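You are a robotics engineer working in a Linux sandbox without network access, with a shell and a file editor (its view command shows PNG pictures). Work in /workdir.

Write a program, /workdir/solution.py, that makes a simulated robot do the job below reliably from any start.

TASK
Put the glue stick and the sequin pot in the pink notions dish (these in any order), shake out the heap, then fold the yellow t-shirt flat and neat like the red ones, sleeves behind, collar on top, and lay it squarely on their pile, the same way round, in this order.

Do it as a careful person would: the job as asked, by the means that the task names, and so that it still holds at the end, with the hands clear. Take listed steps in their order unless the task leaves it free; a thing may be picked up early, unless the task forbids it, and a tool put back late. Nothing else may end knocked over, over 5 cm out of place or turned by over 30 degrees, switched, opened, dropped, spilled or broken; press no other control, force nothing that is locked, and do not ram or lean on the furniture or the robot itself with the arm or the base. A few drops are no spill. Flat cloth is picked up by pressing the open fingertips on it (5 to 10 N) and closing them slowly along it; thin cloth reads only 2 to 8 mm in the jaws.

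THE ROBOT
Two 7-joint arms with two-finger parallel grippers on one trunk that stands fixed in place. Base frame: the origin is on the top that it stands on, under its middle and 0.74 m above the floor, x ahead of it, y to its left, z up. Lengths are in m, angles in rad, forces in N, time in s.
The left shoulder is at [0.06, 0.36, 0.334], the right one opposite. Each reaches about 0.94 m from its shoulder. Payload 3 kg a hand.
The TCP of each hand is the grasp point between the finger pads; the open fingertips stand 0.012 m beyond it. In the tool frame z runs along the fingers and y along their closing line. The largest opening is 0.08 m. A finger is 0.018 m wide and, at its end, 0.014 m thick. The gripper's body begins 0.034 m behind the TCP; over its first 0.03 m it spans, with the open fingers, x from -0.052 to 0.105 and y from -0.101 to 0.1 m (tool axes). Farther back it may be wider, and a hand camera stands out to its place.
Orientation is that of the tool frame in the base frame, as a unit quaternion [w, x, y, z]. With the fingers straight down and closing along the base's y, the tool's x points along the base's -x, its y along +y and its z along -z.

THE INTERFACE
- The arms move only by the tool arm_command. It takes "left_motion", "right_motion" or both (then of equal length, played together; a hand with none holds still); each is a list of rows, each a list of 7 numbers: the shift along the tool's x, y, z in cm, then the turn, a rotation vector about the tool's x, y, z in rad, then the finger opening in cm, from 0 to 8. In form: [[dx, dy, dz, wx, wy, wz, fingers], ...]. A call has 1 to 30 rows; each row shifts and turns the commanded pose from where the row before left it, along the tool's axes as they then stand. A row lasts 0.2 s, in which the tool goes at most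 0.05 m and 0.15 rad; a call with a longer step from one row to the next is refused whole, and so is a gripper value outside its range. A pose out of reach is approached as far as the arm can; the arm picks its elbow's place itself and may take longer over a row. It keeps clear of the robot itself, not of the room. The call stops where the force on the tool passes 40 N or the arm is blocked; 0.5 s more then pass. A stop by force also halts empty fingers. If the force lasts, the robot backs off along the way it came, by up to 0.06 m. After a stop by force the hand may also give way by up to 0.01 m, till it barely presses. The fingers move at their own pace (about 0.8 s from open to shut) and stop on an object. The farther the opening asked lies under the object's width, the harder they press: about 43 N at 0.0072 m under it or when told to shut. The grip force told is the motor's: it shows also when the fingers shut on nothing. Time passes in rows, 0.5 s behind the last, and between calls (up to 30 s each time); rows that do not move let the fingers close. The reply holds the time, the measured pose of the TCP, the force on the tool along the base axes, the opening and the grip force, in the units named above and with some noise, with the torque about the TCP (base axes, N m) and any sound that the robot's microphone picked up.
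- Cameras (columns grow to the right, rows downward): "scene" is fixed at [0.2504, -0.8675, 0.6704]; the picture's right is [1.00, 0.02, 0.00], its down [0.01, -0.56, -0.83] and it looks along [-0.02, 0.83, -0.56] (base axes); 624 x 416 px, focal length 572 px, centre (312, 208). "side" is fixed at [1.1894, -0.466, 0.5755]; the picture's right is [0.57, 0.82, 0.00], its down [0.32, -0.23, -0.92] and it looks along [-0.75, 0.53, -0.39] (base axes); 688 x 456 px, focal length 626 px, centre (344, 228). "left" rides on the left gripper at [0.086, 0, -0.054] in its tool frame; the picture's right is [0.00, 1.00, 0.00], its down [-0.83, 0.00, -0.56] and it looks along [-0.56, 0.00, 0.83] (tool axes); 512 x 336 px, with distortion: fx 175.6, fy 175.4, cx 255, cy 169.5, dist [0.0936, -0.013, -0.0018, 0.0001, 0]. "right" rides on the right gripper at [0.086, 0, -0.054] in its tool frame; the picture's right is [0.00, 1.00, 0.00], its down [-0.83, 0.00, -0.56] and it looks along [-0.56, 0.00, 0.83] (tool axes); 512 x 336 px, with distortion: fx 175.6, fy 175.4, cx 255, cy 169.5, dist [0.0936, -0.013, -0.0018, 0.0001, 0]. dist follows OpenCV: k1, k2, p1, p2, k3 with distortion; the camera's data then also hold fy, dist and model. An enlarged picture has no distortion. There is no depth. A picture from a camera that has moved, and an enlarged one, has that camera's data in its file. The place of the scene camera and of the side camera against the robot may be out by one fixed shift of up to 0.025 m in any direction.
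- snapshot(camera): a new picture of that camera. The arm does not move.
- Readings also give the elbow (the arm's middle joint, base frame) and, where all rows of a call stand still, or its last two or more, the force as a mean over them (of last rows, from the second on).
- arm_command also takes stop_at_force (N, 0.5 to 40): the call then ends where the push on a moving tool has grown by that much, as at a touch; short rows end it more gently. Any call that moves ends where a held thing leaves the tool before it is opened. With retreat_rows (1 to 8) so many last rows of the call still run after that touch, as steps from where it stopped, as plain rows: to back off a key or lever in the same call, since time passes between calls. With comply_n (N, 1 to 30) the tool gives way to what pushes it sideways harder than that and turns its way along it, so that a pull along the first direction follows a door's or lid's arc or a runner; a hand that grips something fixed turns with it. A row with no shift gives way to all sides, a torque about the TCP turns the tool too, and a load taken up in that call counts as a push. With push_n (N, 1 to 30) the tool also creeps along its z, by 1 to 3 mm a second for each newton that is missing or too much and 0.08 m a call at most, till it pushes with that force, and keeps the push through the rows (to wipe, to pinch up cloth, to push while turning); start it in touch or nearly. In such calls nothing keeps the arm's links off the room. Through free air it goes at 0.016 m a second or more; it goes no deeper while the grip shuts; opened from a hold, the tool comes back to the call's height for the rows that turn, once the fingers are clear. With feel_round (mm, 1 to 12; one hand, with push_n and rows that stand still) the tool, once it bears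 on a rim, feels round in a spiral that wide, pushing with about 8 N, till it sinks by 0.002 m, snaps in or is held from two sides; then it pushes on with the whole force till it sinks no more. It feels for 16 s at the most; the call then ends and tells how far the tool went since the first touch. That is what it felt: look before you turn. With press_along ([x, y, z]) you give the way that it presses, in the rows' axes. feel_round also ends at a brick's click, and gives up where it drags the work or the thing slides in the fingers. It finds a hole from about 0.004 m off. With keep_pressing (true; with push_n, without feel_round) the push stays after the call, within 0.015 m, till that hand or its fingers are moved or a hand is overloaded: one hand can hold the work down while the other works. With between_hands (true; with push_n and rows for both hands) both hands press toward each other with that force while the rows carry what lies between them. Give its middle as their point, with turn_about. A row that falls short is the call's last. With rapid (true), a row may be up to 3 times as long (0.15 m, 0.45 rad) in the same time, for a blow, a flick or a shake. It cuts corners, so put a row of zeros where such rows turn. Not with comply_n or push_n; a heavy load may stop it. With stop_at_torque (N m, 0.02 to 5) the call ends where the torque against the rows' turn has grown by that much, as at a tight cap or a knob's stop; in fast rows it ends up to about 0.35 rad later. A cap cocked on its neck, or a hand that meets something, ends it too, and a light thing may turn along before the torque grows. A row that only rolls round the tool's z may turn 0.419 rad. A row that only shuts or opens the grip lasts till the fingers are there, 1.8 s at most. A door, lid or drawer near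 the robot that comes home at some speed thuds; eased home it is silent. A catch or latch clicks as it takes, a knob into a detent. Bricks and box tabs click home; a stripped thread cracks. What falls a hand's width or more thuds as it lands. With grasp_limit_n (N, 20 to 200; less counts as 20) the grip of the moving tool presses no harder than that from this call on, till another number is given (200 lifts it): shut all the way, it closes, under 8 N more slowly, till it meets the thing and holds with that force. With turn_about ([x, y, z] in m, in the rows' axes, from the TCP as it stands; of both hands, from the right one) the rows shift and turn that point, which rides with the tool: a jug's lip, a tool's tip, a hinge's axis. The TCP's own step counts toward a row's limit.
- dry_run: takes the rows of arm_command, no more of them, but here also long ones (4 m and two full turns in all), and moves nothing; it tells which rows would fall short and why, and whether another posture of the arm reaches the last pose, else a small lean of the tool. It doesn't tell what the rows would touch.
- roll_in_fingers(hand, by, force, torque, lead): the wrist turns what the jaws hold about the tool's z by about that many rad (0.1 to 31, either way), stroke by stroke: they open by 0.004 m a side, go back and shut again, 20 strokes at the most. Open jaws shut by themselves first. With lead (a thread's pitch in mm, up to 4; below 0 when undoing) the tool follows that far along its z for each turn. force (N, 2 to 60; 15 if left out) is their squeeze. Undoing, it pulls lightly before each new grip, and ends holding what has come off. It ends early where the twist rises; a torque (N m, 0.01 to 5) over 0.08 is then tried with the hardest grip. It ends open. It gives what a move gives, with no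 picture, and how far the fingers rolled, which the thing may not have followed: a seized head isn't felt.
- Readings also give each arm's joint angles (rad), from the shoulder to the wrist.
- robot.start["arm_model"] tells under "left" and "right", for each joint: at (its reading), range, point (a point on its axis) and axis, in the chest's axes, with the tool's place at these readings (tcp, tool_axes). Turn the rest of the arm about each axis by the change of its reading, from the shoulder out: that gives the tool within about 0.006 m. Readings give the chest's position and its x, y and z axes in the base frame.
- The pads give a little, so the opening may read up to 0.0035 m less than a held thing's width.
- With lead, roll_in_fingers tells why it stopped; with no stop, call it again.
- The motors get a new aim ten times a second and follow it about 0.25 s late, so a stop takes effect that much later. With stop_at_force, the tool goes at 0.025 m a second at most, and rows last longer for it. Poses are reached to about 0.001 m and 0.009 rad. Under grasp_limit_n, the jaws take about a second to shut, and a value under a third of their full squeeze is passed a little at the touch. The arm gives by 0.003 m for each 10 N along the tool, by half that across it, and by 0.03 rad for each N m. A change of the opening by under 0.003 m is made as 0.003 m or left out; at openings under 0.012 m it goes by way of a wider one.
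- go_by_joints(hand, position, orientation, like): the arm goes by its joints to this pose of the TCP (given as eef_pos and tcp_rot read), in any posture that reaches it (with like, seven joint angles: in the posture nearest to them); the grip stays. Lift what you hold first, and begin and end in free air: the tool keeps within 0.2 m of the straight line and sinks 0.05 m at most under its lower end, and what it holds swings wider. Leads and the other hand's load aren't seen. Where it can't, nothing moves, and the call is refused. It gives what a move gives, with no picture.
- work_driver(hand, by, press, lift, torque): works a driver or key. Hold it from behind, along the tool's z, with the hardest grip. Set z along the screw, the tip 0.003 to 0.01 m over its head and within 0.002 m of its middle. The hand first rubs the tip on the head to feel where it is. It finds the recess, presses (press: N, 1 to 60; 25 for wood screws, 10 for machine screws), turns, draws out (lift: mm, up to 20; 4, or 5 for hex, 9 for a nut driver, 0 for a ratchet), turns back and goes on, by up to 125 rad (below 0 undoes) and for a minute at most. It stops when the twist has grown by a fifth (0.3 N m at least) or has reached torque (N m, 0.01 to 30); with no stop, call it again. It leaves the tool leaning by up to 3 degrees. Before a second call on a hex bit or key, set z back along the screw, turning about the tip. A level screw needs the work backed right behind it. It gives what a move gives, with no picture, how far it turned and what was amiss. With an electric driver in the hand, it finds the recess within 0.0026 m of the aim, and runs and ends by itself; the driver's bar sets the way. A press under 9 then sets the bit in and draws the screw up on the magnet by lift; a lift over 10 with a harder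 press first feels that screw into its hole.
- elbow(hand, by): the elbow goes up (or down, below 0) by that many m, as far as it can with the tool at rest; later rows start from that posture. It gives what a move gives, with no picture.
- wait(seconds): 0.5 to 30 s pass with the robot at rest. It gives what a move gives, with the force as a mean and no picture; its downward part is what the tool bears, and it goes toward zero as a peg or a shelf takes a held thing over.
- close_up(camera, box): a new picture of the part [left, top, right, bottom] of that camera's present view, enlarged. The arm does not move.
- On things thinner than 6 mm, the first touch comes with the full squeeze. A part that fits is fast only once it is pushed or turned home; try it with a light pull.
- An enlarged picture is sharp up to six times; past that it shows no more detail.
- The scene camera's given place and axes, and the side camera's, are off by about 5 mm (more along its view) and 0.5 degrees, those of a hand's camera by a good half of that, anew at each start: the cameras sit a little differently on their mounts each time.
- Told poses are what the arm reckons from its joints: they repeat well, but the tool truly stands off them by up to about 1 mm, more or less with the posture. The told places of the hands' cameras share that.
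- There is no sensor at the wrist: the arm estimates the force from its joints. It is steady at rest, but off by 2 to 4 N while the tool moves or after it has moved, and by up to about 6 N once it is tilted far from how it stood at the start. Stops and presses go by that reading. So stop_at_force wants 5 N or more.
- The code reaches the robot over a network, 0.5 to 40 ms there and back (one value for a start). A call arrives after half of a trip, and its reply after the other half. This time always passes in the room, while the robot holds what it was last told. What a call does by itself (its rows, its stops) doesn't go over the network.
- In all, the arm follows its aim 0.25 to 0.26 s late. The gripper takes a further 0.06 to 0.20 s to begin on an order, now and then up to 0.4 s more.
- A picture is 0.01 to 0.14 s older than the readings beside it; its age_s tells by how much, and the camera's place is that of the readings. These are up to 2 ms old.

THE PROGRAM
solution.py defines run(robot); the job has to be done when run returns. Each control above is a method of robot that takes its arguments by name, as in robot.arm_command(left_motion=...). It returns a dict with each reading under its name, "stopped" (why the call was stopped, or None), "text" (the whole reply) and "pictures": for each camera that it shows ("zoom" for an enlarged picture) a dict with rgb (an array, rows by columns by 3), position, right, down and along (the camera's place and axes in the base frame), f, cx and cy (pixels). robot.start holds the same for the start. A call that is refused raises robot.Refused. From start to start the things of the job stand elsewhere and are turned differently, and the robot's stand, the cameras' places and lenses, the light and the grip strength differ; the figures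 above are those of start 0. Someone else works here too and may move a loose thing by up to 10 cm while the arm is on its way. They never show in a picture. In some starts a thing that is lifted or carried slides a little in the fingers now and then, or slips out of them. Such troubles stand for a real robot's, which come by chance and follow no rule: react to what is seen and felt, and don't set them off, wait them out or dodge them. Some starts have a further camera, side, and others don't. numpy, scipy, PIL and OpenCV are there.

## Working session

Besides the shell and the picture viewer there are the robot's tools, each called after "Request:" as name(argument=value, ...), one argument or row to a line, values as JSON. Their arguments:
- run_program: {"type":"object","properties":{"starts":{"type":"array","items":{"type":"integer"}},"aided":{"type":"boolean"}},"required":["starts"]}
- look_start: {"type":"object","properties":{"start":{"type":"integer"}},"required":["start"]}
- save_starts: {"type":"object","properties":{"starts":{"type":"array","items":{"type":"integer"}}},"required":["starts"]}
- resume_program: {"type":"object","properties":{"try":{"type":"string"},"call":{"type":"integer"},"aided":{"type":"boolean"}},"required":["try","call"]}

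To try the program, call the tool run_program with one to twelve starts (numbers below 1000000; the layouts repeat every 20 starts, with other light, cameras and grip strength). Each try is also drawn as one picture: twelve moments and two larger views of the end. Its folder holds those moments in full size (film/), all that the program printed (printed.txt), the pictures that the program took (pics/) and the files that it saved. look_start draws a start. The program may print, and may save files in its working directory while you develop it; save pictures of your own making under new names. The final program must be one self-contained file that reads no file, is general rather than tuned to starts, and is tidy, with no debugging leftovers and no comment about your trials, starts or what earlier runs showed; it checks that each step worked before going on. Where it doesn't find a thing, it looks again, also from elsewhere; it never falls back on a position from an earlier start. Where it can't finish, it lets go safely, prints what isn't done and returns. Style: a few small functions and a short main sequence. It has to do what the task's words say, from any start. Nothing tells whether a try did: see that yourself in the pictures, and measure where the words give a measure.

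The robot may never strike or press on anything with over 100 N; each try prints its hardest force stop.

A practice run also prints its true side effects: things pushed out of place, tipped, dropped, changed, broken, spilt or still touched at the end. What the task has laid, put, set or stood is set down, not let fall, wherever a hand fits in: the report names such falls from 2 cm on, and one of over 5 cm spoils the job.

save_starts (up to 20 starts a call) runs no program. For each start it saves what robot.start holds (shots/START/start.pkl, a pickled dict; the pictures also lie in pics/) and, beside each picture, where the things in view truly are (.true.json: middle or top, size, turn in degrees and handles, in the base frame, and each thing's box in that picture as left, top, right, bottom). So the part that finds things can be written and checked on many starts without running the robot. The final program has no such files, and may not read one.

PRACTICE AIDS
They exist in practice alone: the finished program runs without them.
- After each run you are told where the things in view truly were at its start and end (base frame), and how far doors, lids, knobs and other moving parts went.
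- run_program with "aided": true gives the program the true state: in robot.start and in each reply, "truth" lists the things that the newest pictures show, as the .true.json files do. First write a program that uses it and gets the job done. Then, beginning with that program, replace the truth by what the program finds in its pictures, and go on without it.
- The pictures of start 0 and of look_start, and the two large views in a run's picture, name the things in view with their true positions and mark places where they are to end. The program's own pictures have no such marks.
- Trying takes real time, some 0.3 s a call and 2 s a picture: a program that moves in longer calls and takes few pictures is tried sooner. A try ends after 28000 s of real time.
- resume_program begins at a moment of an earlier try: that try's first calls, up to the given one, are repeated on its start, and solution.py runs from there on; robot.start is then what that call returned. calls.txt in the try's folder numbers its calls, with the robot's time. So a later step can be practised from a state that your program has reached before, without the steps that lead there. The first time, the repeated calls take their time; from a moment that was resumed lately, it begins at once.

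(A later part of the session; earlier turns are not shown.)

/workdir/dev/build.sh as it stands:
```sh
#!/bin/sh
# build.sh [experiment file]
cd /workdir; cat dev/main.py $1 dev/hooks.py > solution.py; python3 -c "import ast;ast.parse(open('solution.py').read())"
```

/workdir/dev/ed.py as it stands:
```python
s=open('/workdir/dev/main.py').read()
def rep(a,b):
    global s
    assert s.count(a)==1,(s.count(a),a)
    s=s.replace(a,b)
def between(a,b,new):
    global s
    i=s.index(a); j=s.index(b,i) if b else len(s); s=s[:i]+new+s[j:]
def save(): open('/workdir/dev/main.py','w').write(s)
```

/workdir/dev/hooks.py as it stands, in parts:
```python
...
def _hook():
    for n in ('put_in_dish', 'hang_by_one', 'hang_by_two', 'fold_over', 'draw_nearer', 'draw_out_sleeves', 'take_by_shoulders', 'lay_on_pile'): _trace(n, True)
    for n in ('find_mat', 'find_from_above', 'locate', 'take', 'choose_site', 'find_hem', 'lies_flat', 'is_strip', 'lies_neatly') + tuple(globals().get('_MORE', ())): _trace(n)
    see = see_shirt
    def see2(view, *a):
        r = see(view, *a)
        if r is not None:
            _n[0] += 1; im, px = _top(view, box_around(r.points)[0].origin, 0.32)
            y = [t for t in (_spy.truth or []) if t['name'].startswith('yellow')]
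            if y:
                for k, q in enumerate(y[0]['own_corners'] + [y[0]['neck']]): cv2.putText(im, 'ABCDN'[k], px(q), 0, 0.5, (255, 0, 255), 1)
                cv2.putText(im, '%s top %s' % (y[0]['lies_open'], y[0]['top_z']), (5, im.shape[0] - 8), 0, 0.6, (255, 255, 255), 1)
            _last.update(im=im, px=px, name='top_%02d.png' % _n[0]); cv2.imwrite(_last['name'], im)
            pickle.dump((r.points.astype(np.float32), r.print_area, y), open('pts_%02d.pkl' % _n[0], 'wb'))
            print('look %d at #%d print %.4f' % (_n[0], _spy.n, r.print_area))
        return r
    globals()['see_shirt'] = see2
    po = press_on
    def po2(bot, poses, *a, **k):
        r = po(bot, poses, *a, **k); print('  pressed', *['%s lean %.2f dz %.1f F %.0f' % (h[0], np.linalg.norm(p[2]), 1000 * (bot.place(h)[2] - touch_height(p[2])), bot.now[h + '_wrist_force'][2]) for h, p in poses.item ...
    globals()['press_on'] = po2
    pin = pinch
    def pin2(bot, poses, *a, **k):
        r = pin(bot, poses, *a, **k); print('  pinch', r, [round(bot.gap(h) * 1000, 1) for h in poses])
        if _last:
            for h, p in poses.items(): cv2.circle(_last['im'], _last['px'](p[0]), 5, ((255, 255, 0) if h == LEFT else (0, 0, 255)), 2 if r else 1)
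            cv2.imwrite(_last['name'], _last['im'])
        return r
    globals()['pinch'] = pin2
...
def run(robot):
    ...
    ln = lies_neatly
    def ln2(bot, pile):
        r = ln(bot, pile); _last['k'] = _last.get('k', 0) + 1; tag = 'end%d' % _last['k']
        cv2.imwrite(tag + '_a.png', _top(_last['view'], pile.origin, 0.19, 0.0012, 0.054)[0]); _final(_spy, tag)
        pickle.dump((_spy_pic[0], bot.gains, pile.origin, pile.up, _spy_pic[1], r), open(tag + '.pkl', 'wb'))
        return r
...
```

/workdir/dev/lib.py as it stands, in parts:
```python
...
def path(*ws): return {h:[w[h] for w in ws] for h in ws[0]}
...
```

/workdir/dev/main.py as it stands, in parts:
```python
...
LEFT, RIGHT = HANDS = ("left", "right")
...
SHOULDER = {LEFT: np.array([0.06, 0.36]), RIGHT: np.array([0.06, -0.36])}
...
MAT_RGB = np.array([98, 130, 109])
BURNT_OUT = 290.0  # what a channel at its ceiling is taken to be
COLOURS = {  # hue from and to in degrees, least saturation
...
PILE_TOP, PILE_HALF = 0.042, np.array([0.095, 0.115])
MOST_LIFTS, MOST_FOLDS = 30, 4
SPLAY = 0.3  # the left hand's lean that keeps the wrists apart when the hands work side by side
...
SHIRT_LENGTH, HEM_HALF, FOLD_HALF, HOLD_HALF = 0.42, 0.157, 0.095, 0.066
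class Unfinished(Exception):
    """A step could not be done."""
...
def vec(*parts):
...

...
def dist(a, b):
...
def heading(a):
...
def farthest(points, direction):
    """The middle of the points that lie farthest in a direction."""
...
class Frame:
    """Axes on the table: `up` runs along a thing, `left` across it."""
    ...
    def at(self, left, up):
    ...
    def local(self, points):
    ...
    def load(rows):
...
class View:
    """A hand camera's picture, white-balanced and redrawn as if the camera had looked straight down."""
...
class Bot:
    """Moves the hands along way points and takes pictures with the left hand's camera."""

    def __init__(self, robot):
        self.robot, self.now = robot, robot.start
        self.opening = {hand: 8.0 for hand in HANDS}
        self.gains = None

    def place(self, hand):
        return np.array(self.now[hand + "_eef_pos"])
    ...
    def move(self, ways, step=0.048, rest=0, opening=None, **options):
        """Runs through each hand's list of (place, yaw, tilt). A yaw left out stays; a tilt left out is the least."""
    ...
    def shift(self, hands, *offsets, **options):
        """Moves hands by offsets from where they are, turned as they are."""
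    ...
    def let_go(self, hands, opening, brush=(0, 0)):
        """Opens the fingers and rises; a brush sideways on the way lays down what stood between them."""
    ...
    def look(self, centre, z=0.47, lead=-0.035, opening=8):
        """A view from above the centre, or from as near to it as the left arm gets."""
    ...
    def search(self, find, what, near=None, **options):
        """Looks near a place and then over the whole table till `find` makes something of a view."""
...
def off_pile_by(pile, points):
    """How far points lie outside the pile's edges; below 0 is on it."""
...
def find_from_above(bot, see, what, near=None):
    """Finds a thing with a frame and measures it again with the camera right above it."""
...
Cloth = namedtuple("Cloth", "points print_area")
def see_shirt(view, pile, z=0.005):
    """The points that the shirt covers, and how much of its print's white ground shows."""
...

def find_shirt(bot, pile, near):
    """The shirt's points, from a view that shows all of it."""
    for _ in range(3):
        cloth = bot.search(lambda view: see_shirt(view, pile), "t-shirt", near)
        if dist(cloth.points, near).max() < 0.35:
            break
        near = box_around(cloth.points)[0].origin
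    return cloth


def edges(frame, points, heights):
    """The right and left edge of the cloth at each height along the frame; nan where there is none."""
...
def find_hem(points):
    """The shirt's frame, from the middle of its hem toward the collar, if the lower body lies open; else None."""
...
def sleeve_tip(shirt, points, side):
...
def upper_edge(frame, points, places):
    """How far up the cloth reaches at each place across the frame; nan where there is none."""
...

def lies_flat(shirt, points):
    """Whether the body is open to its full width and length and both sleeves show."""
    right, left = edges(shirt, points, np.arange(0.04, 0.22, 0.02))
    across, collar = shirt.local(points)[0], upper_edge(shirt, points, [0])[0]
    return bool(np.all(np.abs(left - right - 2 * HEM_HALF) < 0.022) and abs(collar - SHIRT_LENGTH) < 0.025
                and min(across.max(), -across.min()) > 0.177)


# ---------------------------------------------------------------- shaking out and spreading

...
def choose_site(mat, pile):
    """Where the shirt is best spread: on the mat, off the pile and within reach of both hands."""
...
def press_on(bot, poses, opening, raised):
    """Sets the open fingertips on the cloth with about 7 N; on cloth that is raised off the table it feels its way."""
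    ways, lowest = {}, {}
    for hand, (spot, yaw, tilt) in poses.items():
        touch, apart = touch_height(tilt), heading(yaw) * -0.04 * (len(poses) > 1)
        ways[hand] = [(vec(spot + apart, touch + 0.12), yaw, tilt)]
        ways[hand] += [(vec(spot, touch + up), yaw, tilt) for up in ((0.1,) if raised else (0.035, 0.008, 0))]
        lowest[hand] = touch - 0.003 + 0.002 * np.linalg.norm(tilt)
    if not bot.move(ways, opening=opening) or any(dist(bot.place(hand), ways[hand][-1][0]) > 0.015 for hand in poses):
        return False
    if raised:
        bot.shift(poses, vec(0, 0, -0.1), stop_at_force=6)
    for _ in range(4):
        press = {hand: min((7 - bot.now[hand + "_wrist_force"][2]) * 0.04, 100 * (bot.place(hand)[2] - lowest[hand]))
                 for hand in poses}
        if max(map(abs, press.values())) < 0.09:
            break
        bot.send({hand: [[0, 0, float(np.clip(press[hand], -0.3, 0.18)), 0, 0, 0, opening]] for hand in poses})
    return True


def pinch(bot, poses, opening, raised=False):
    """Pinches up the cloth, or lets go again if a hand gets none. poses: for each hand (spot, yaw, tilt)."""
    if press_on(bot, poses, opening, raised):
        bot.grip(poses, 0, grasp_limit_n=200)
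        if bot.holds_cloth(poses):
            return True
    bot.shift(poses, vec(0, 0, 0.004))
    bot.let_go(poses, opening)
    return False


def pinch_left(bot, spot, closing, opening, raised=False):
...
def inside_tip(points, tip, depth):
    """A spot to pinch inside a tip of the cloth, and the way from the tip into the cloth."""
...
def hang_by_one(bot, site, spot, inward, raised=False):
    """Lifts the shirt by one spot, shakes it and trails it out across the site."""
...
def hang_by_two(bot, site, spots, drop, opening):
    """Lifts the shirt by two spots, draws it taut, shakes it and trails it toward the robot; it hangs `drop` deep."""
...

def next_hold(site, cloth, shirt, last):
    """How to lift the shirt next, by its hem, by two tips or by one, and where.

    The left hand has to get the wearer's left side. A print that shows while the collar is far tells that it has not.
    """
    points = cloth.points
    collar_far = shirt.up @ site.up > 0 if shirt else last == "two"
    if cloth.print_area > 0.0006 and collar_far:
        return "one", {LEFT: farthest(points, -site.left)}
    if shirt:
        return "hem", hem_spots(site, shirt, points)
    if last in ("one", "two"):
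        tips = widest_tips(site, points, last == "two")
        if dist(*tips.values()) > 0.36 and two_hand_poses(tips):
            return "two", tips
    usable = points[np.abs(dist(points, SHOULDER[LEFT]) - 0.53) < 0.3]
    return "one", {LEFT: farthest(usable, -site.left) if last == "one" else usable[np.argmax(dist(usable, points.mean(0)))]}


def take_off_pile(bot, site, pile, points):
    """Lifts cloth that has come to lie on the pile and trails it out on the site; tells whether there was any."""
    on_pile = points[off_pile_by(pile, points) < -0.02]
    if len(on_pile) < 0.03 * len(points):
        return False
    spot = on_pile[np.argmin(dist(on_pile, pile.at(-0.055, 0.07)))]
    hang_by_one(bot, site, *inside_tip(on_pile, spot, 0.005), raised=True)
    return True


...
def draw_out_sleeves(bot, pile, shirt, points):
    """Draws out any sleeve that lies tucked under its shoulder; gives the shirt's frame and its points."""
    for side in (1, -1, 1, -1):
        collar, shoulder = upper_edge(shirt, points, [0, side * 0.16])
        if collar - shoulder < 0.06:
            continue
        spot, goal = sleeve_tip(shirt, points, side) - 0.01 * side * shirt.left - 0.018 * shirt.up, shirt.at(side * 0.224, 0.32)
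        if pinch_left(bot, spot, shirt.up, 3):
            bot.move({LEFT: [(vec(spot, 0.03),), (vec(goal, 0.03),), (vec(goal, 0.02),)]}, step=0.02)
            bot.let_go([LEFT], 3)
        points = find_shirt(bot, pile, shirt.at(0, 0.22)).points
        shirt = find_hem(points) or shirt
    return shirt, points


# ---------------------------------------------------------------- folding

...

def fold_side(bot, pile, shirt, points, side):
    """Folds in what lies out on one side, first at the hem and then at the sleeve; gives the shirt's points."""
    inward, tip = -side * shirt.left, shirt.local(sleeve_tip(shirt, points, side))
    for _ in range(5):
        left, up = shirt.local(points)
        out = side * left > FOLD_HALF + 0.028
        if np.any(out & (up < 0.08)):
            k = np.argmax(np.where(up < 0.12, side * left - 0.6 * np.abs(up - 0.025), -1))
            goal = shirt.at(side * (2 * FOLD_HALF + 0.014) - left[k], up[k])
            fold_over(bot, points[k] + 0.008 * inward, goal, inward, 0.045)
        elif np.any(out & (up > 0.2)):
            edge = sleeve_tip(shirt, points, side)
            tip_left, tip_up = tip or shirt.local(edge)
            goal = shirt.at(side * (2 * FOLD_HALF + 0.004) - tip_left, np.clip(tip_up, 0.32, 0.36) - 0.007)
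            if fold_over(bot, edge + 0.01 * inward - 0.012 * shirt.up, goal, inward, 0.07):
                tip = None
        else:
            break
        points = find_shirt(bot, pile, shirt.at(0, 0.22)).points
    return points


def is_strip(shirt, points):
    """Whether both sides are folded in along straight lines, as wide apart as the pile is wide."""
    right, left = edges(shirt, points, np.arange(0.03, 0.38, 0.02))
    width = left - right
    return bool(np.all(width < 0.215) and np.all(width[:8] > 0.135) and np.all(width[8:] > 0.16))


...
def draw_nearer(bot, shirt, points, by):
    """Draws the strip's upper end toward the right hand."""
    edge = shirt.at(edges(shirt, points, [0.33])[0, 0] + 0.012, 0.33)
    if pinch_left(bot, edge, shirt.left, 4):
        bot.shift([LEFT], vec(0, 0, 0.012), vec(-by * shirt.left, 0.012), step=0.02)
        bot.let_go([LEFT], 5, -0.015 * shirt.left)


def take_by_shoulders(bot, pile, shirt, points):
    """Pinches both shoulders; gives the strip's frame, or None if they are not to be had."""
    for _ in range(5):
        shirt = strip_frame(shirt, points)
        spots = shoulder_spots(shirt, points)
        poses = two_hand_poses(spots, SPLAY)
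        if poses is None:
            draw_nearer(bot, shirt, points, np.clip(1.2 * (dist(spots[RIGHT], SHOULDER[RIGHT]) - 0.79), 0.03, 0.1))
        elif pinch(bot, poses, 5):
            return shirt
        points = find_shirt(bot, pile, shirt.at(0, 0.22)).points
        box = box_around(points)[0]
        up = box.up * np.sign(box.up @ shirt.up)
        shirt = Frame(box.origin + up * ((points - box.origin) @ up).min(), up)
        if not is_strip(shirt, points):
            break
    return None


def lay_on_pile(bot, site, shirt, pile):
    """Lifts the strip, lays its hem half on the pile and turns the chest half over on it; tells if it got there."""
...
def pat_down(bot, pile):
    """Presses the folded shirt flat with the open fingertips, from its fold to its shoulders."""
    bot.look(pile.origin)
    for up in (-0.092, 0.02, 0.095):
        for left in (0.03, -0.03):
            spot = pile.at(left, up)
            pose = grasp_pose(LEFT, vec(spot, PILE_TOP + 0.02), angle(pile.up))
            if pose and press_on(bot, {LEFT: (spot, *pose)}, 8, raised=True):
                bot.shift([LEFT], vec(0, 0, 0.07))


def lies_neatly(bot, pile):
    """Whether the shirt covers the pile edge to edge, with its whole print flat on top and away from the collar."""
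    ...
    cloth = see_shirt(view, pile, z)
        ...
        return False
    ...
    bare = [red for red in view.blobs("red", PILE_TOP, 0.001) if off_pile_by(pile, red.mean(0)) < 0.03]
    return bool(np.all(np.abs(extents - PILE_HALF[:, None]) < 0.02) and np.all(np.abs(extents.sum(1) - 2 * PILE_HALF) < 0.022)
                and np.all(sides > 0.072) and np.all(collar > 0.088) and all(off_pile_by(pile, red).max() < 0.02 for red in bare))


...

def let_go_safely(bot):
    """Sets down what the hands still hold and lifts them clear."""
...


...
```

```bash
cd /workdir && cp dev/main.py dev/main_034.py && python3 - <<'E'
import sys; sys.path.insert(0,'dev')
import ed; from ed import rep, between, save
rep("BURNT_OUT = 290.0","BURNT_OUT = 280.0")
rep("MOST_LIFTS, MOST_FOLDS = 30, 4","MOST_LIFTS, MOST_FOLDS = 40, 6")
rep("""        self.gains = None

    def place""","""        self.gains = self.pile = None

    def place""")
rep('''"""Moves the hands along way points and takes pictures with the left hand's camera."""''',
    '''"""Moves the hands along way points, takes pictures with the left hand's camera and knows where the pile is."""''')
rep('''def find_shirt(bot, pile, near):
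    """The shirt's points, from a view that shows all of it."""
    for _ in range(3):
        cloth = bot.search(lambda view: see_shirt(view, pile), "t-shirt", near)''','''def find_shirt(bot, near):
    """The cloth, from a view that shows all of it."""
    for _ in range(3):
        cloth = bot.search(lambda view: see_shirt(view, bot.pile), "t-shirt", near)''')
between("def lies_flat(","# ---------------------------------------------------------------- shaking",'''def shoulder_drop(shirt, points, side):
    """How far the upper edge falls from the collar to a sleeve's seam; a sleeve that lies tucked under adds to it."""
    return np.subtract(*upper_edge(shirt, points, [0, side * 0.16]))


def lies_flat(shirt, points):
    """Whether the body is open to its full width and length and both sleeves lie out."""
    right, left = edges(shirt, points, np.arange(0.04, 0.22, 0.02))
    across, collar = shirt.local(points)[0], upper_edge(shirt, points, [0])[0]
    return bool(np.all(np.abs(left - right - 2 * HEM_HALF) < 0.022) and abs(collar - SHIRT_LENGTH) < 0.025
                and all((side * across).max() > 0.177 and shoulder_drop(shirt, points, side) < 0.088 for side in (1, -1)))


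''')
rep('''    """Pinches up the cloth, or lets go again if a hand gets none. poses: for each hand (spot, yaw, tilt)."""
''','''    """Pinches up the cloth, or lets go again if a hand gets none. poses: for each hand (spot, yaw, tilt)."""
    if not raised and any(off_pile_by(bot.pile, spot) < 0.02 for spot, _, _ in poses.values()):
        return False
''')
rep("def next_hold(site, cloth, shirt, last):","def next_hold(site, pile, cloth, shirt, last):")
rep('''    if cloth.print_area > 0.0006 and collar_far:
        return "one", {LEFT: farthest(points, -site.left)}
''','''    usable = points[(np.abs(dist(points, SHOULDER[LEFT]) - 0.53) < 0.3) & (off_pile_by(pile, points) > 0.01)]
    if not len(usable):
        raise Unfinished("the t-shirt lies out of reach")
    if cloth.print_area > 0.0006 and collar_far:
        return "one", {LEFT: farthest(usable, -site.left)}
''')
rep('''    usable = points[np.abs(dist(points, SHOULDER[LEFT]) - 0.53) < 0.3]
''','')
between("def take_off_pile(","# ---------------------------------------------------------------- folding",'''def take_off_pile(bot, site, points):
    """Lifts cloth that has come to lie on the pile and trails it out on the site; tells whether there was any."""
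    on_pile = points[off_pile_by(bot.pile, points) < -0.02]
    if len(on_pile) < 0.03 * len(points):
        return False
    spot = on_pile[np.argmin(dist(on_pile, bot.pile.at(-0.055, 0.07)))]
    hang_by_one(bot, site, *inside_tip(on_pile, spot, 0.005), raised=True)
    return True


def lift_again(bot, site, points, hold, tips, misses):
    """Lifts the shirt by the hold that was chosen, farther from the tips after a miss; tells whether it held."""
    inside = {hand: inside_tip(points, tip, 0.022 + 0.012 * (misses % 4)) for hand, tip in tips.items()}
    if hold == "one":
        return hang_by_one(bot, site, *inside[LEFT])
    if hold == "two":
        return hang_by_two(bot, site, {hand: inside[hand][0] for hand in HANDS}, 0.33, 4)
    return hang_by_two(bot, site, tips, SHIRT_LENGTH, 3)


def draw_out_sleeve(bot, shirt, points, side):
    spot = sleeve_tip(shirt, points, side) - 0.01 * side * shirt.left - 0.018 * shirt.up
    if pinch_left(bot, spot, shirt.up, 3):
        goal = shirt.at(side * 0.224, 0.32)
        bot.move({LEFT: [(vec(spot, 0.03),), (vec(goal, 0.03),), (vec(goal, 0.02),)]}, step=0.02)
        bot.let_go([LEFT], 3)


def spread(bot, site):
    """Shakes the shirt out till it lies flat and face down on the site; gives its frame and its points."""
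    last, misses, drawn = None, 0, []
    for _ in range(MOST_LIFTS):
        cloth = find_shirt(bot, site.at(0, 0.22))
        shirt = find_hem(cloth.points)
        if take_off_pile(bot, site, cloth.points):
            last, misses = "one", 0
        elif shirt and last == "hem" and cloth.print_area < 0.0006 and lies_flat(shirt, cloth.points):
            curled = [side for side in (1, -1) if shoulder_drop(shirt, cloth.points, side) > 0.06 and drawn.count(side) < 2]
            if not curled:
                return shirt, cloth.points
            draw_out_sleeve(bot, shirt, cloth.points, curled[0])
            drawn.append(curled[0])
        else:
            hold, tips = next_hold(site, bot.pile, cloth, *((shirt, last) if misses < 2 else (None, None)))
            held = lift_again(bot, site, cloth.points, hold, tips, misses)
            misses = 0 if held and not hold == last == "hem" else misses + 1
            last, drawn = hold if held else last, []
    raise Unfinished("the t-shirt could not be spread flat")


''')
rep("def fold_side(bot, pile, shirt, points, side):","def fold_side(bot, shirt, points, side):")
rep("""        points = find_shirt(bot, pile, shirt.at(0, 0.22)).points
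    return points""","""        points = find_shirt(bot, shirt.at(0, 0.22)).points
    return points""")
rep("np.all(width[:8] > 0.135) and np.all(width[8:] > 0.16)","np.all(width[:8] > 0.125) and np.all(width[8:] > 0.155)")
rep("""    edge = shirt.at(edges(shirt, points, [0.33])[0, 0] + 0.012, 0.33)
    if pinch_left(bot, edge, shirt.left, 4):
        bot.shift([LEFT], vec(0, 0, 0.012), vec(-by * shirt.left, 0.012), step=0.02)""","""    edge = shirt.at(edges(shirt, points, [0.33])[0, 0] + 0.012, 0.33)
    if pinch_left(bot, edge, shirt.left, 4):
        bot.shift([LEFT], vec(0, 0, 0.012), vec(-by * (shirt.left + 0.33 * shirt.up), 0.012), step=0.02)""")
rep('"""Draws the strip\'s upper end toward the right hand."""','"""Swings the strip\'s upper end round its hem toward the right hand."""')
rep("np.clip(1.2 * (dist(spots[RIGHT], SHOULDER[RIGHT]) - 0.79), 0.03, 0.1)","np.clip(dist(spots[RIGHT], SHOULDER[RIGHT]) - 0.81, 0.03, 0.07)")
rep("def take_by_shoulders(bot, pile, shirt, points):","def take_by_shoulders(bot, shirt, points):")
rep("""        points = find_shirt(bot, pile, shirt.at(0, 0.22)).points
        box""","""        points = find_shirt(bot, shirt.at(0, 0.22)).points
        box""")
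rep("""    bot.look(pile.origin)
    for up in""","""    for up in""")
rep("def lies_neatly(bot, pile):","def lies_neatly(bot, pile, slack=0.0):")
between("    return bool(np.all(np.abs(extents - PILE_HALF","def let_go_safely",'''    faults = [np.abs(extents - PILE_HALF[:, None]) - 0.02, np.abs(extents.sum(1) - 2 * PILE_HALF) - 0.022, 0.072 - sides,
              0.088 - collar] + [off_pile_by(pile, red) - 0.02 for red in bare]
    return all(np.all(fault < slack) for fault in faults)


def fold_onto_pile(bot, mat):
    """Spreads, folds and lays the shirt, and begins again where the outcome is not neat."""
    bot.pile = find_from_above(bot, see_pile, "pile of red t-shirts")
    for _ in range(MOST_FOLDS):
        site = choose_site(mat, bot.pile)
        shirt, points = spread(bot, site)
        for side in (-1, 1, -1):
            points = fold_side(bot, shirt, points, side)
        if not is_strip(shirt, points):
            continue
        bot.pile = pile = find_from_above(bot, see_pile, "pile of red t-shirts", bot.pile.origin)
        shirt = take_by_shoulders(bot, shirt, points)
        if shirt and lay_on_pile(bot, site, shirt, pile) and lies_neatly(bot, pile, slack=0.008):
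            pat_down(bot, pile)
            if lies_neatly(bot, pile):
                return
    raise Unfinished("the t-shirt does not lie neatly folded on the pile")


''')
save()
E
sed -i "s/'draw_out_sleeves'/'draw_out_sleeve'/; s/def ln2(bot, pile):/def ln2(bot, pile, **k):/; s/r = ln(bot, pile); _last/r = ln(bot, pile, **k); _last/" dev/hooks.py; python3 -m pyflakes dev/main.py 2>/dev/null; grep -n "pile" dev/main.py | grep "find_shirt\|fold_side\|spread(" ; timeout 500 python3 dev/t17.py runs/034_start243 runs/034_start267
```

```text
runs/034_start243 0.79 n:{'pile': 24, 'dish': 29, 'pot': 30, 'glue': 29, 'shirt': 27}
   0.75 pile -0 +0 e0/1 | dish -0 +0 e0/2 | pot -0 +0 e0/3 | glue -0 +0 e0/1 | shirt -0 +0 e0/0 | 
   0.65 pile -0 +0 e0/2 | dish -0 +0 e0/2 | pot -5 +0 e1/11 | glue -0 +0 e0/3 | shirt -0 +0 e1/5 | 
   1.60 pile -0 +0 e0/4 | dish -0 +0 e0/2 | pot -0 +0 e0/6 | glue -0 +0 e0/2 | shirt -0 +0 e0/1 | 
runs/034_start267 1.23 n:{'pile': 24, 'dish': 28, 'pot': 29, 'glue': 29, 'shirt': 27}
   0.75 pile -0 +0 e0/2 | dish -0 +0 e0/2 | pot -0 +0 e0/5 | glue -0 +0 e0/5 | shirt -0 +0 e0/2 | 
   0.65 pile -0 +0 e0/2 | dish -1 +0 e1/2 | pot -11 +0 e3/13 | glue -0 +0 e0/5 | shirt -0 +0 e2/16 | 
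   1.60 pile -0 +0 e0/5 | dish -1 +0 e0/2 | pot -0 +0 e0/1 | glue -0 +0 e0/3 | shirt -0 +0 e0/0 | 
```

```bash
cd /workdir && python3 - <<'E'
import sys; sys.path.insert(0,'dev')
import ed; from ed import rep, between, save
rep("BURNT_OUT = 280.0","BURNT_OUT = 288.0")
rep('"yellow": (31, 68, 0.45), "orange": (10, 28, 0.5)','"yellow": (30, 68, 0.45), "orange": (10, 29, 0.5)')
save()
E
timeout 500 python3 dev/t17.py runs/034_start243 runs/034_start267; cat > dev/t21.py <<'E'
# offline checks of the new decisions on logged looks
import sys; sys.path.insert(0,'/workdir/dev')
from main import *
import main, pickle, glob
class B:
    def __init__(s,v): s.v=v
    def look(s,*a,**k): return s.v
for d in sorted(glob.glob('runs/034_*/end*.pkl')):
    pic,g,o,u,T,r=pickle.load(open(d,'rb')); print(d[5:],r,lies_neatly(B(View(pic,g)),Frame(o,u)),lies_neatly(B(View(pic,g)),Frame(o,u),0.008))
for d,n in (('034_start263',27),('034_start265',9),('034_start270',9),('034_start273',8),('034_start267',5),('034_start257',4),('031_start240',8)):
    p=pickle.load(open('runs/%s/pts_%02d.pkl'%(d,n),'rb'))[0].astype(float); sh=find_hem(p); print(d,lies_flat(sh,p),[round(shoulder_drop(sh,p,s),3) for s in (1,-1)])
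site=Frame((0.33,0.31),heading(-0.35)); pile=Frame((0.35,-0.06),heading(2.5))
print(next_hold(site,pile,Cloth(p,0),None,None), next_hold(site,pile,Cloth(p,0.01),None,'two'), next_hold(site,pile,Cloth(p,0),sh,'two'))
E
python3 dev/t21.py; python3 dev/build.sh 2>/dev/null; sh dev/build.sh; grep -n "truth" solution.py | head
```

```text
runs/034_start243 0.79 n:{'pile': 24, 'dish': 29, 'pot': 30, 'glue': 29, 'shirt': 27}
   0.75 pile -0 +0 e0/1 | dish -0 +0 e0/2 | pot -0 +0 e0/2 | glue -0 +0 e0/1 | shirt -0 +0 e0/0 | 
   0.65 pile -0 +0 e1/2 | dish -0 +0 e0/2 | pot -2 +0 e1/9 | glue -0 +0 e0/3 | shirt -0 +0 e1/2 | 
   1.60 pile -0 +0 e0/4 | dish -0 +0 e0/2 | pot -0 +0 e1/6 | glue -0 +0 e0/2 | shirt -0 +0 e1/1 | 
runs/034_start267 1.23 n:{'pile': 24, 'dish': 28, 'pot': 29, 'glue': 29, 'shirt': 27}
   0.75 pile -0 +0 e0/2 | dish -0 +0 e0/2 | pot -0 +0 e1/4 | glue -0 +0 e0/3 | shirt -0 +0 e0/1 | 
   0.65 pile -0 +0 e0/1 | dish -1 +0 e0/2 | pot -6 +0 e1/12 | glue -0 +0 e0/5 | shirt -0 +0 e1/12 | 
   1.60 pile -0 +0 e0/5 | dish -1 +0 e0/2 | pot -0 +0 e0/1 | glue -0 +0 e0/3 | shirt -0 +0 e0/0 | 
034_start243/end1.pkl True True True
034_start243/end2.pkl True True True
034_start257/end1.pkl True True True
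034_start257/end2.pkl False False True
034_start261/end1.pkl True True True
034_start261/end2.pkl True True True
034_start266/end1.pkl False False False
034_start266/end2.pkl False False False
034_start267/end1.pkl True True True
034_start267/end2.pkl True True True
034_start270/end1.pkl False False True
034_start270/end2.pkl True True True
034_start273/end1.pkl True True True
034_start273/end2.pkl True True True
034_start278/end1.pkl False False False
034_start278/end2.pkl True True True
034_start263 False [np.float64(0.033), np.float64(0.095)]
034_start265 False [np.float64(0.049), np.float64(0.104)]
034_start270 True [np.float64(0.081), np.float64(0.04)]
034_start273 True [np.float64(0.062), np.float64(0.077)]
034_start267 True [np.float64(0.042), np.float64(0.041)]
034_start257 True [np.float64(0.046), np.float64(0.047)]
031_start240 True [np.float64(0.044), np.float64(0.069)]
('one', {'left': array([0.27070653, 0.17061116])}) ('one', {'left': array([0.5683439 , 0.01316099])}) ('hem', {'left': array([0.37968193, 0.43954964]), 'right': array([0.28205456, 0.18158832])})
998:        s.r = r; s.start = r.start; s.Refused = r.Refused; s.truth = None; s.n = 0
1003:            if r.get('pictures'): s.truth = r.get('truth'); s.pic = list(r['pictures'].values())[0]
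1040:            y = [t for t in (_spy.truth or []) if t['name'].startswith('yellow')]
1082:    def sn2(s): _last['view'] = sn(s); _spy_pic[:] = _spy.pic, _spy.truth; return _last['view']
1098:    print('END', [t for t in (_spy.truth or []) if t['name'].startswith('yellow')])
```

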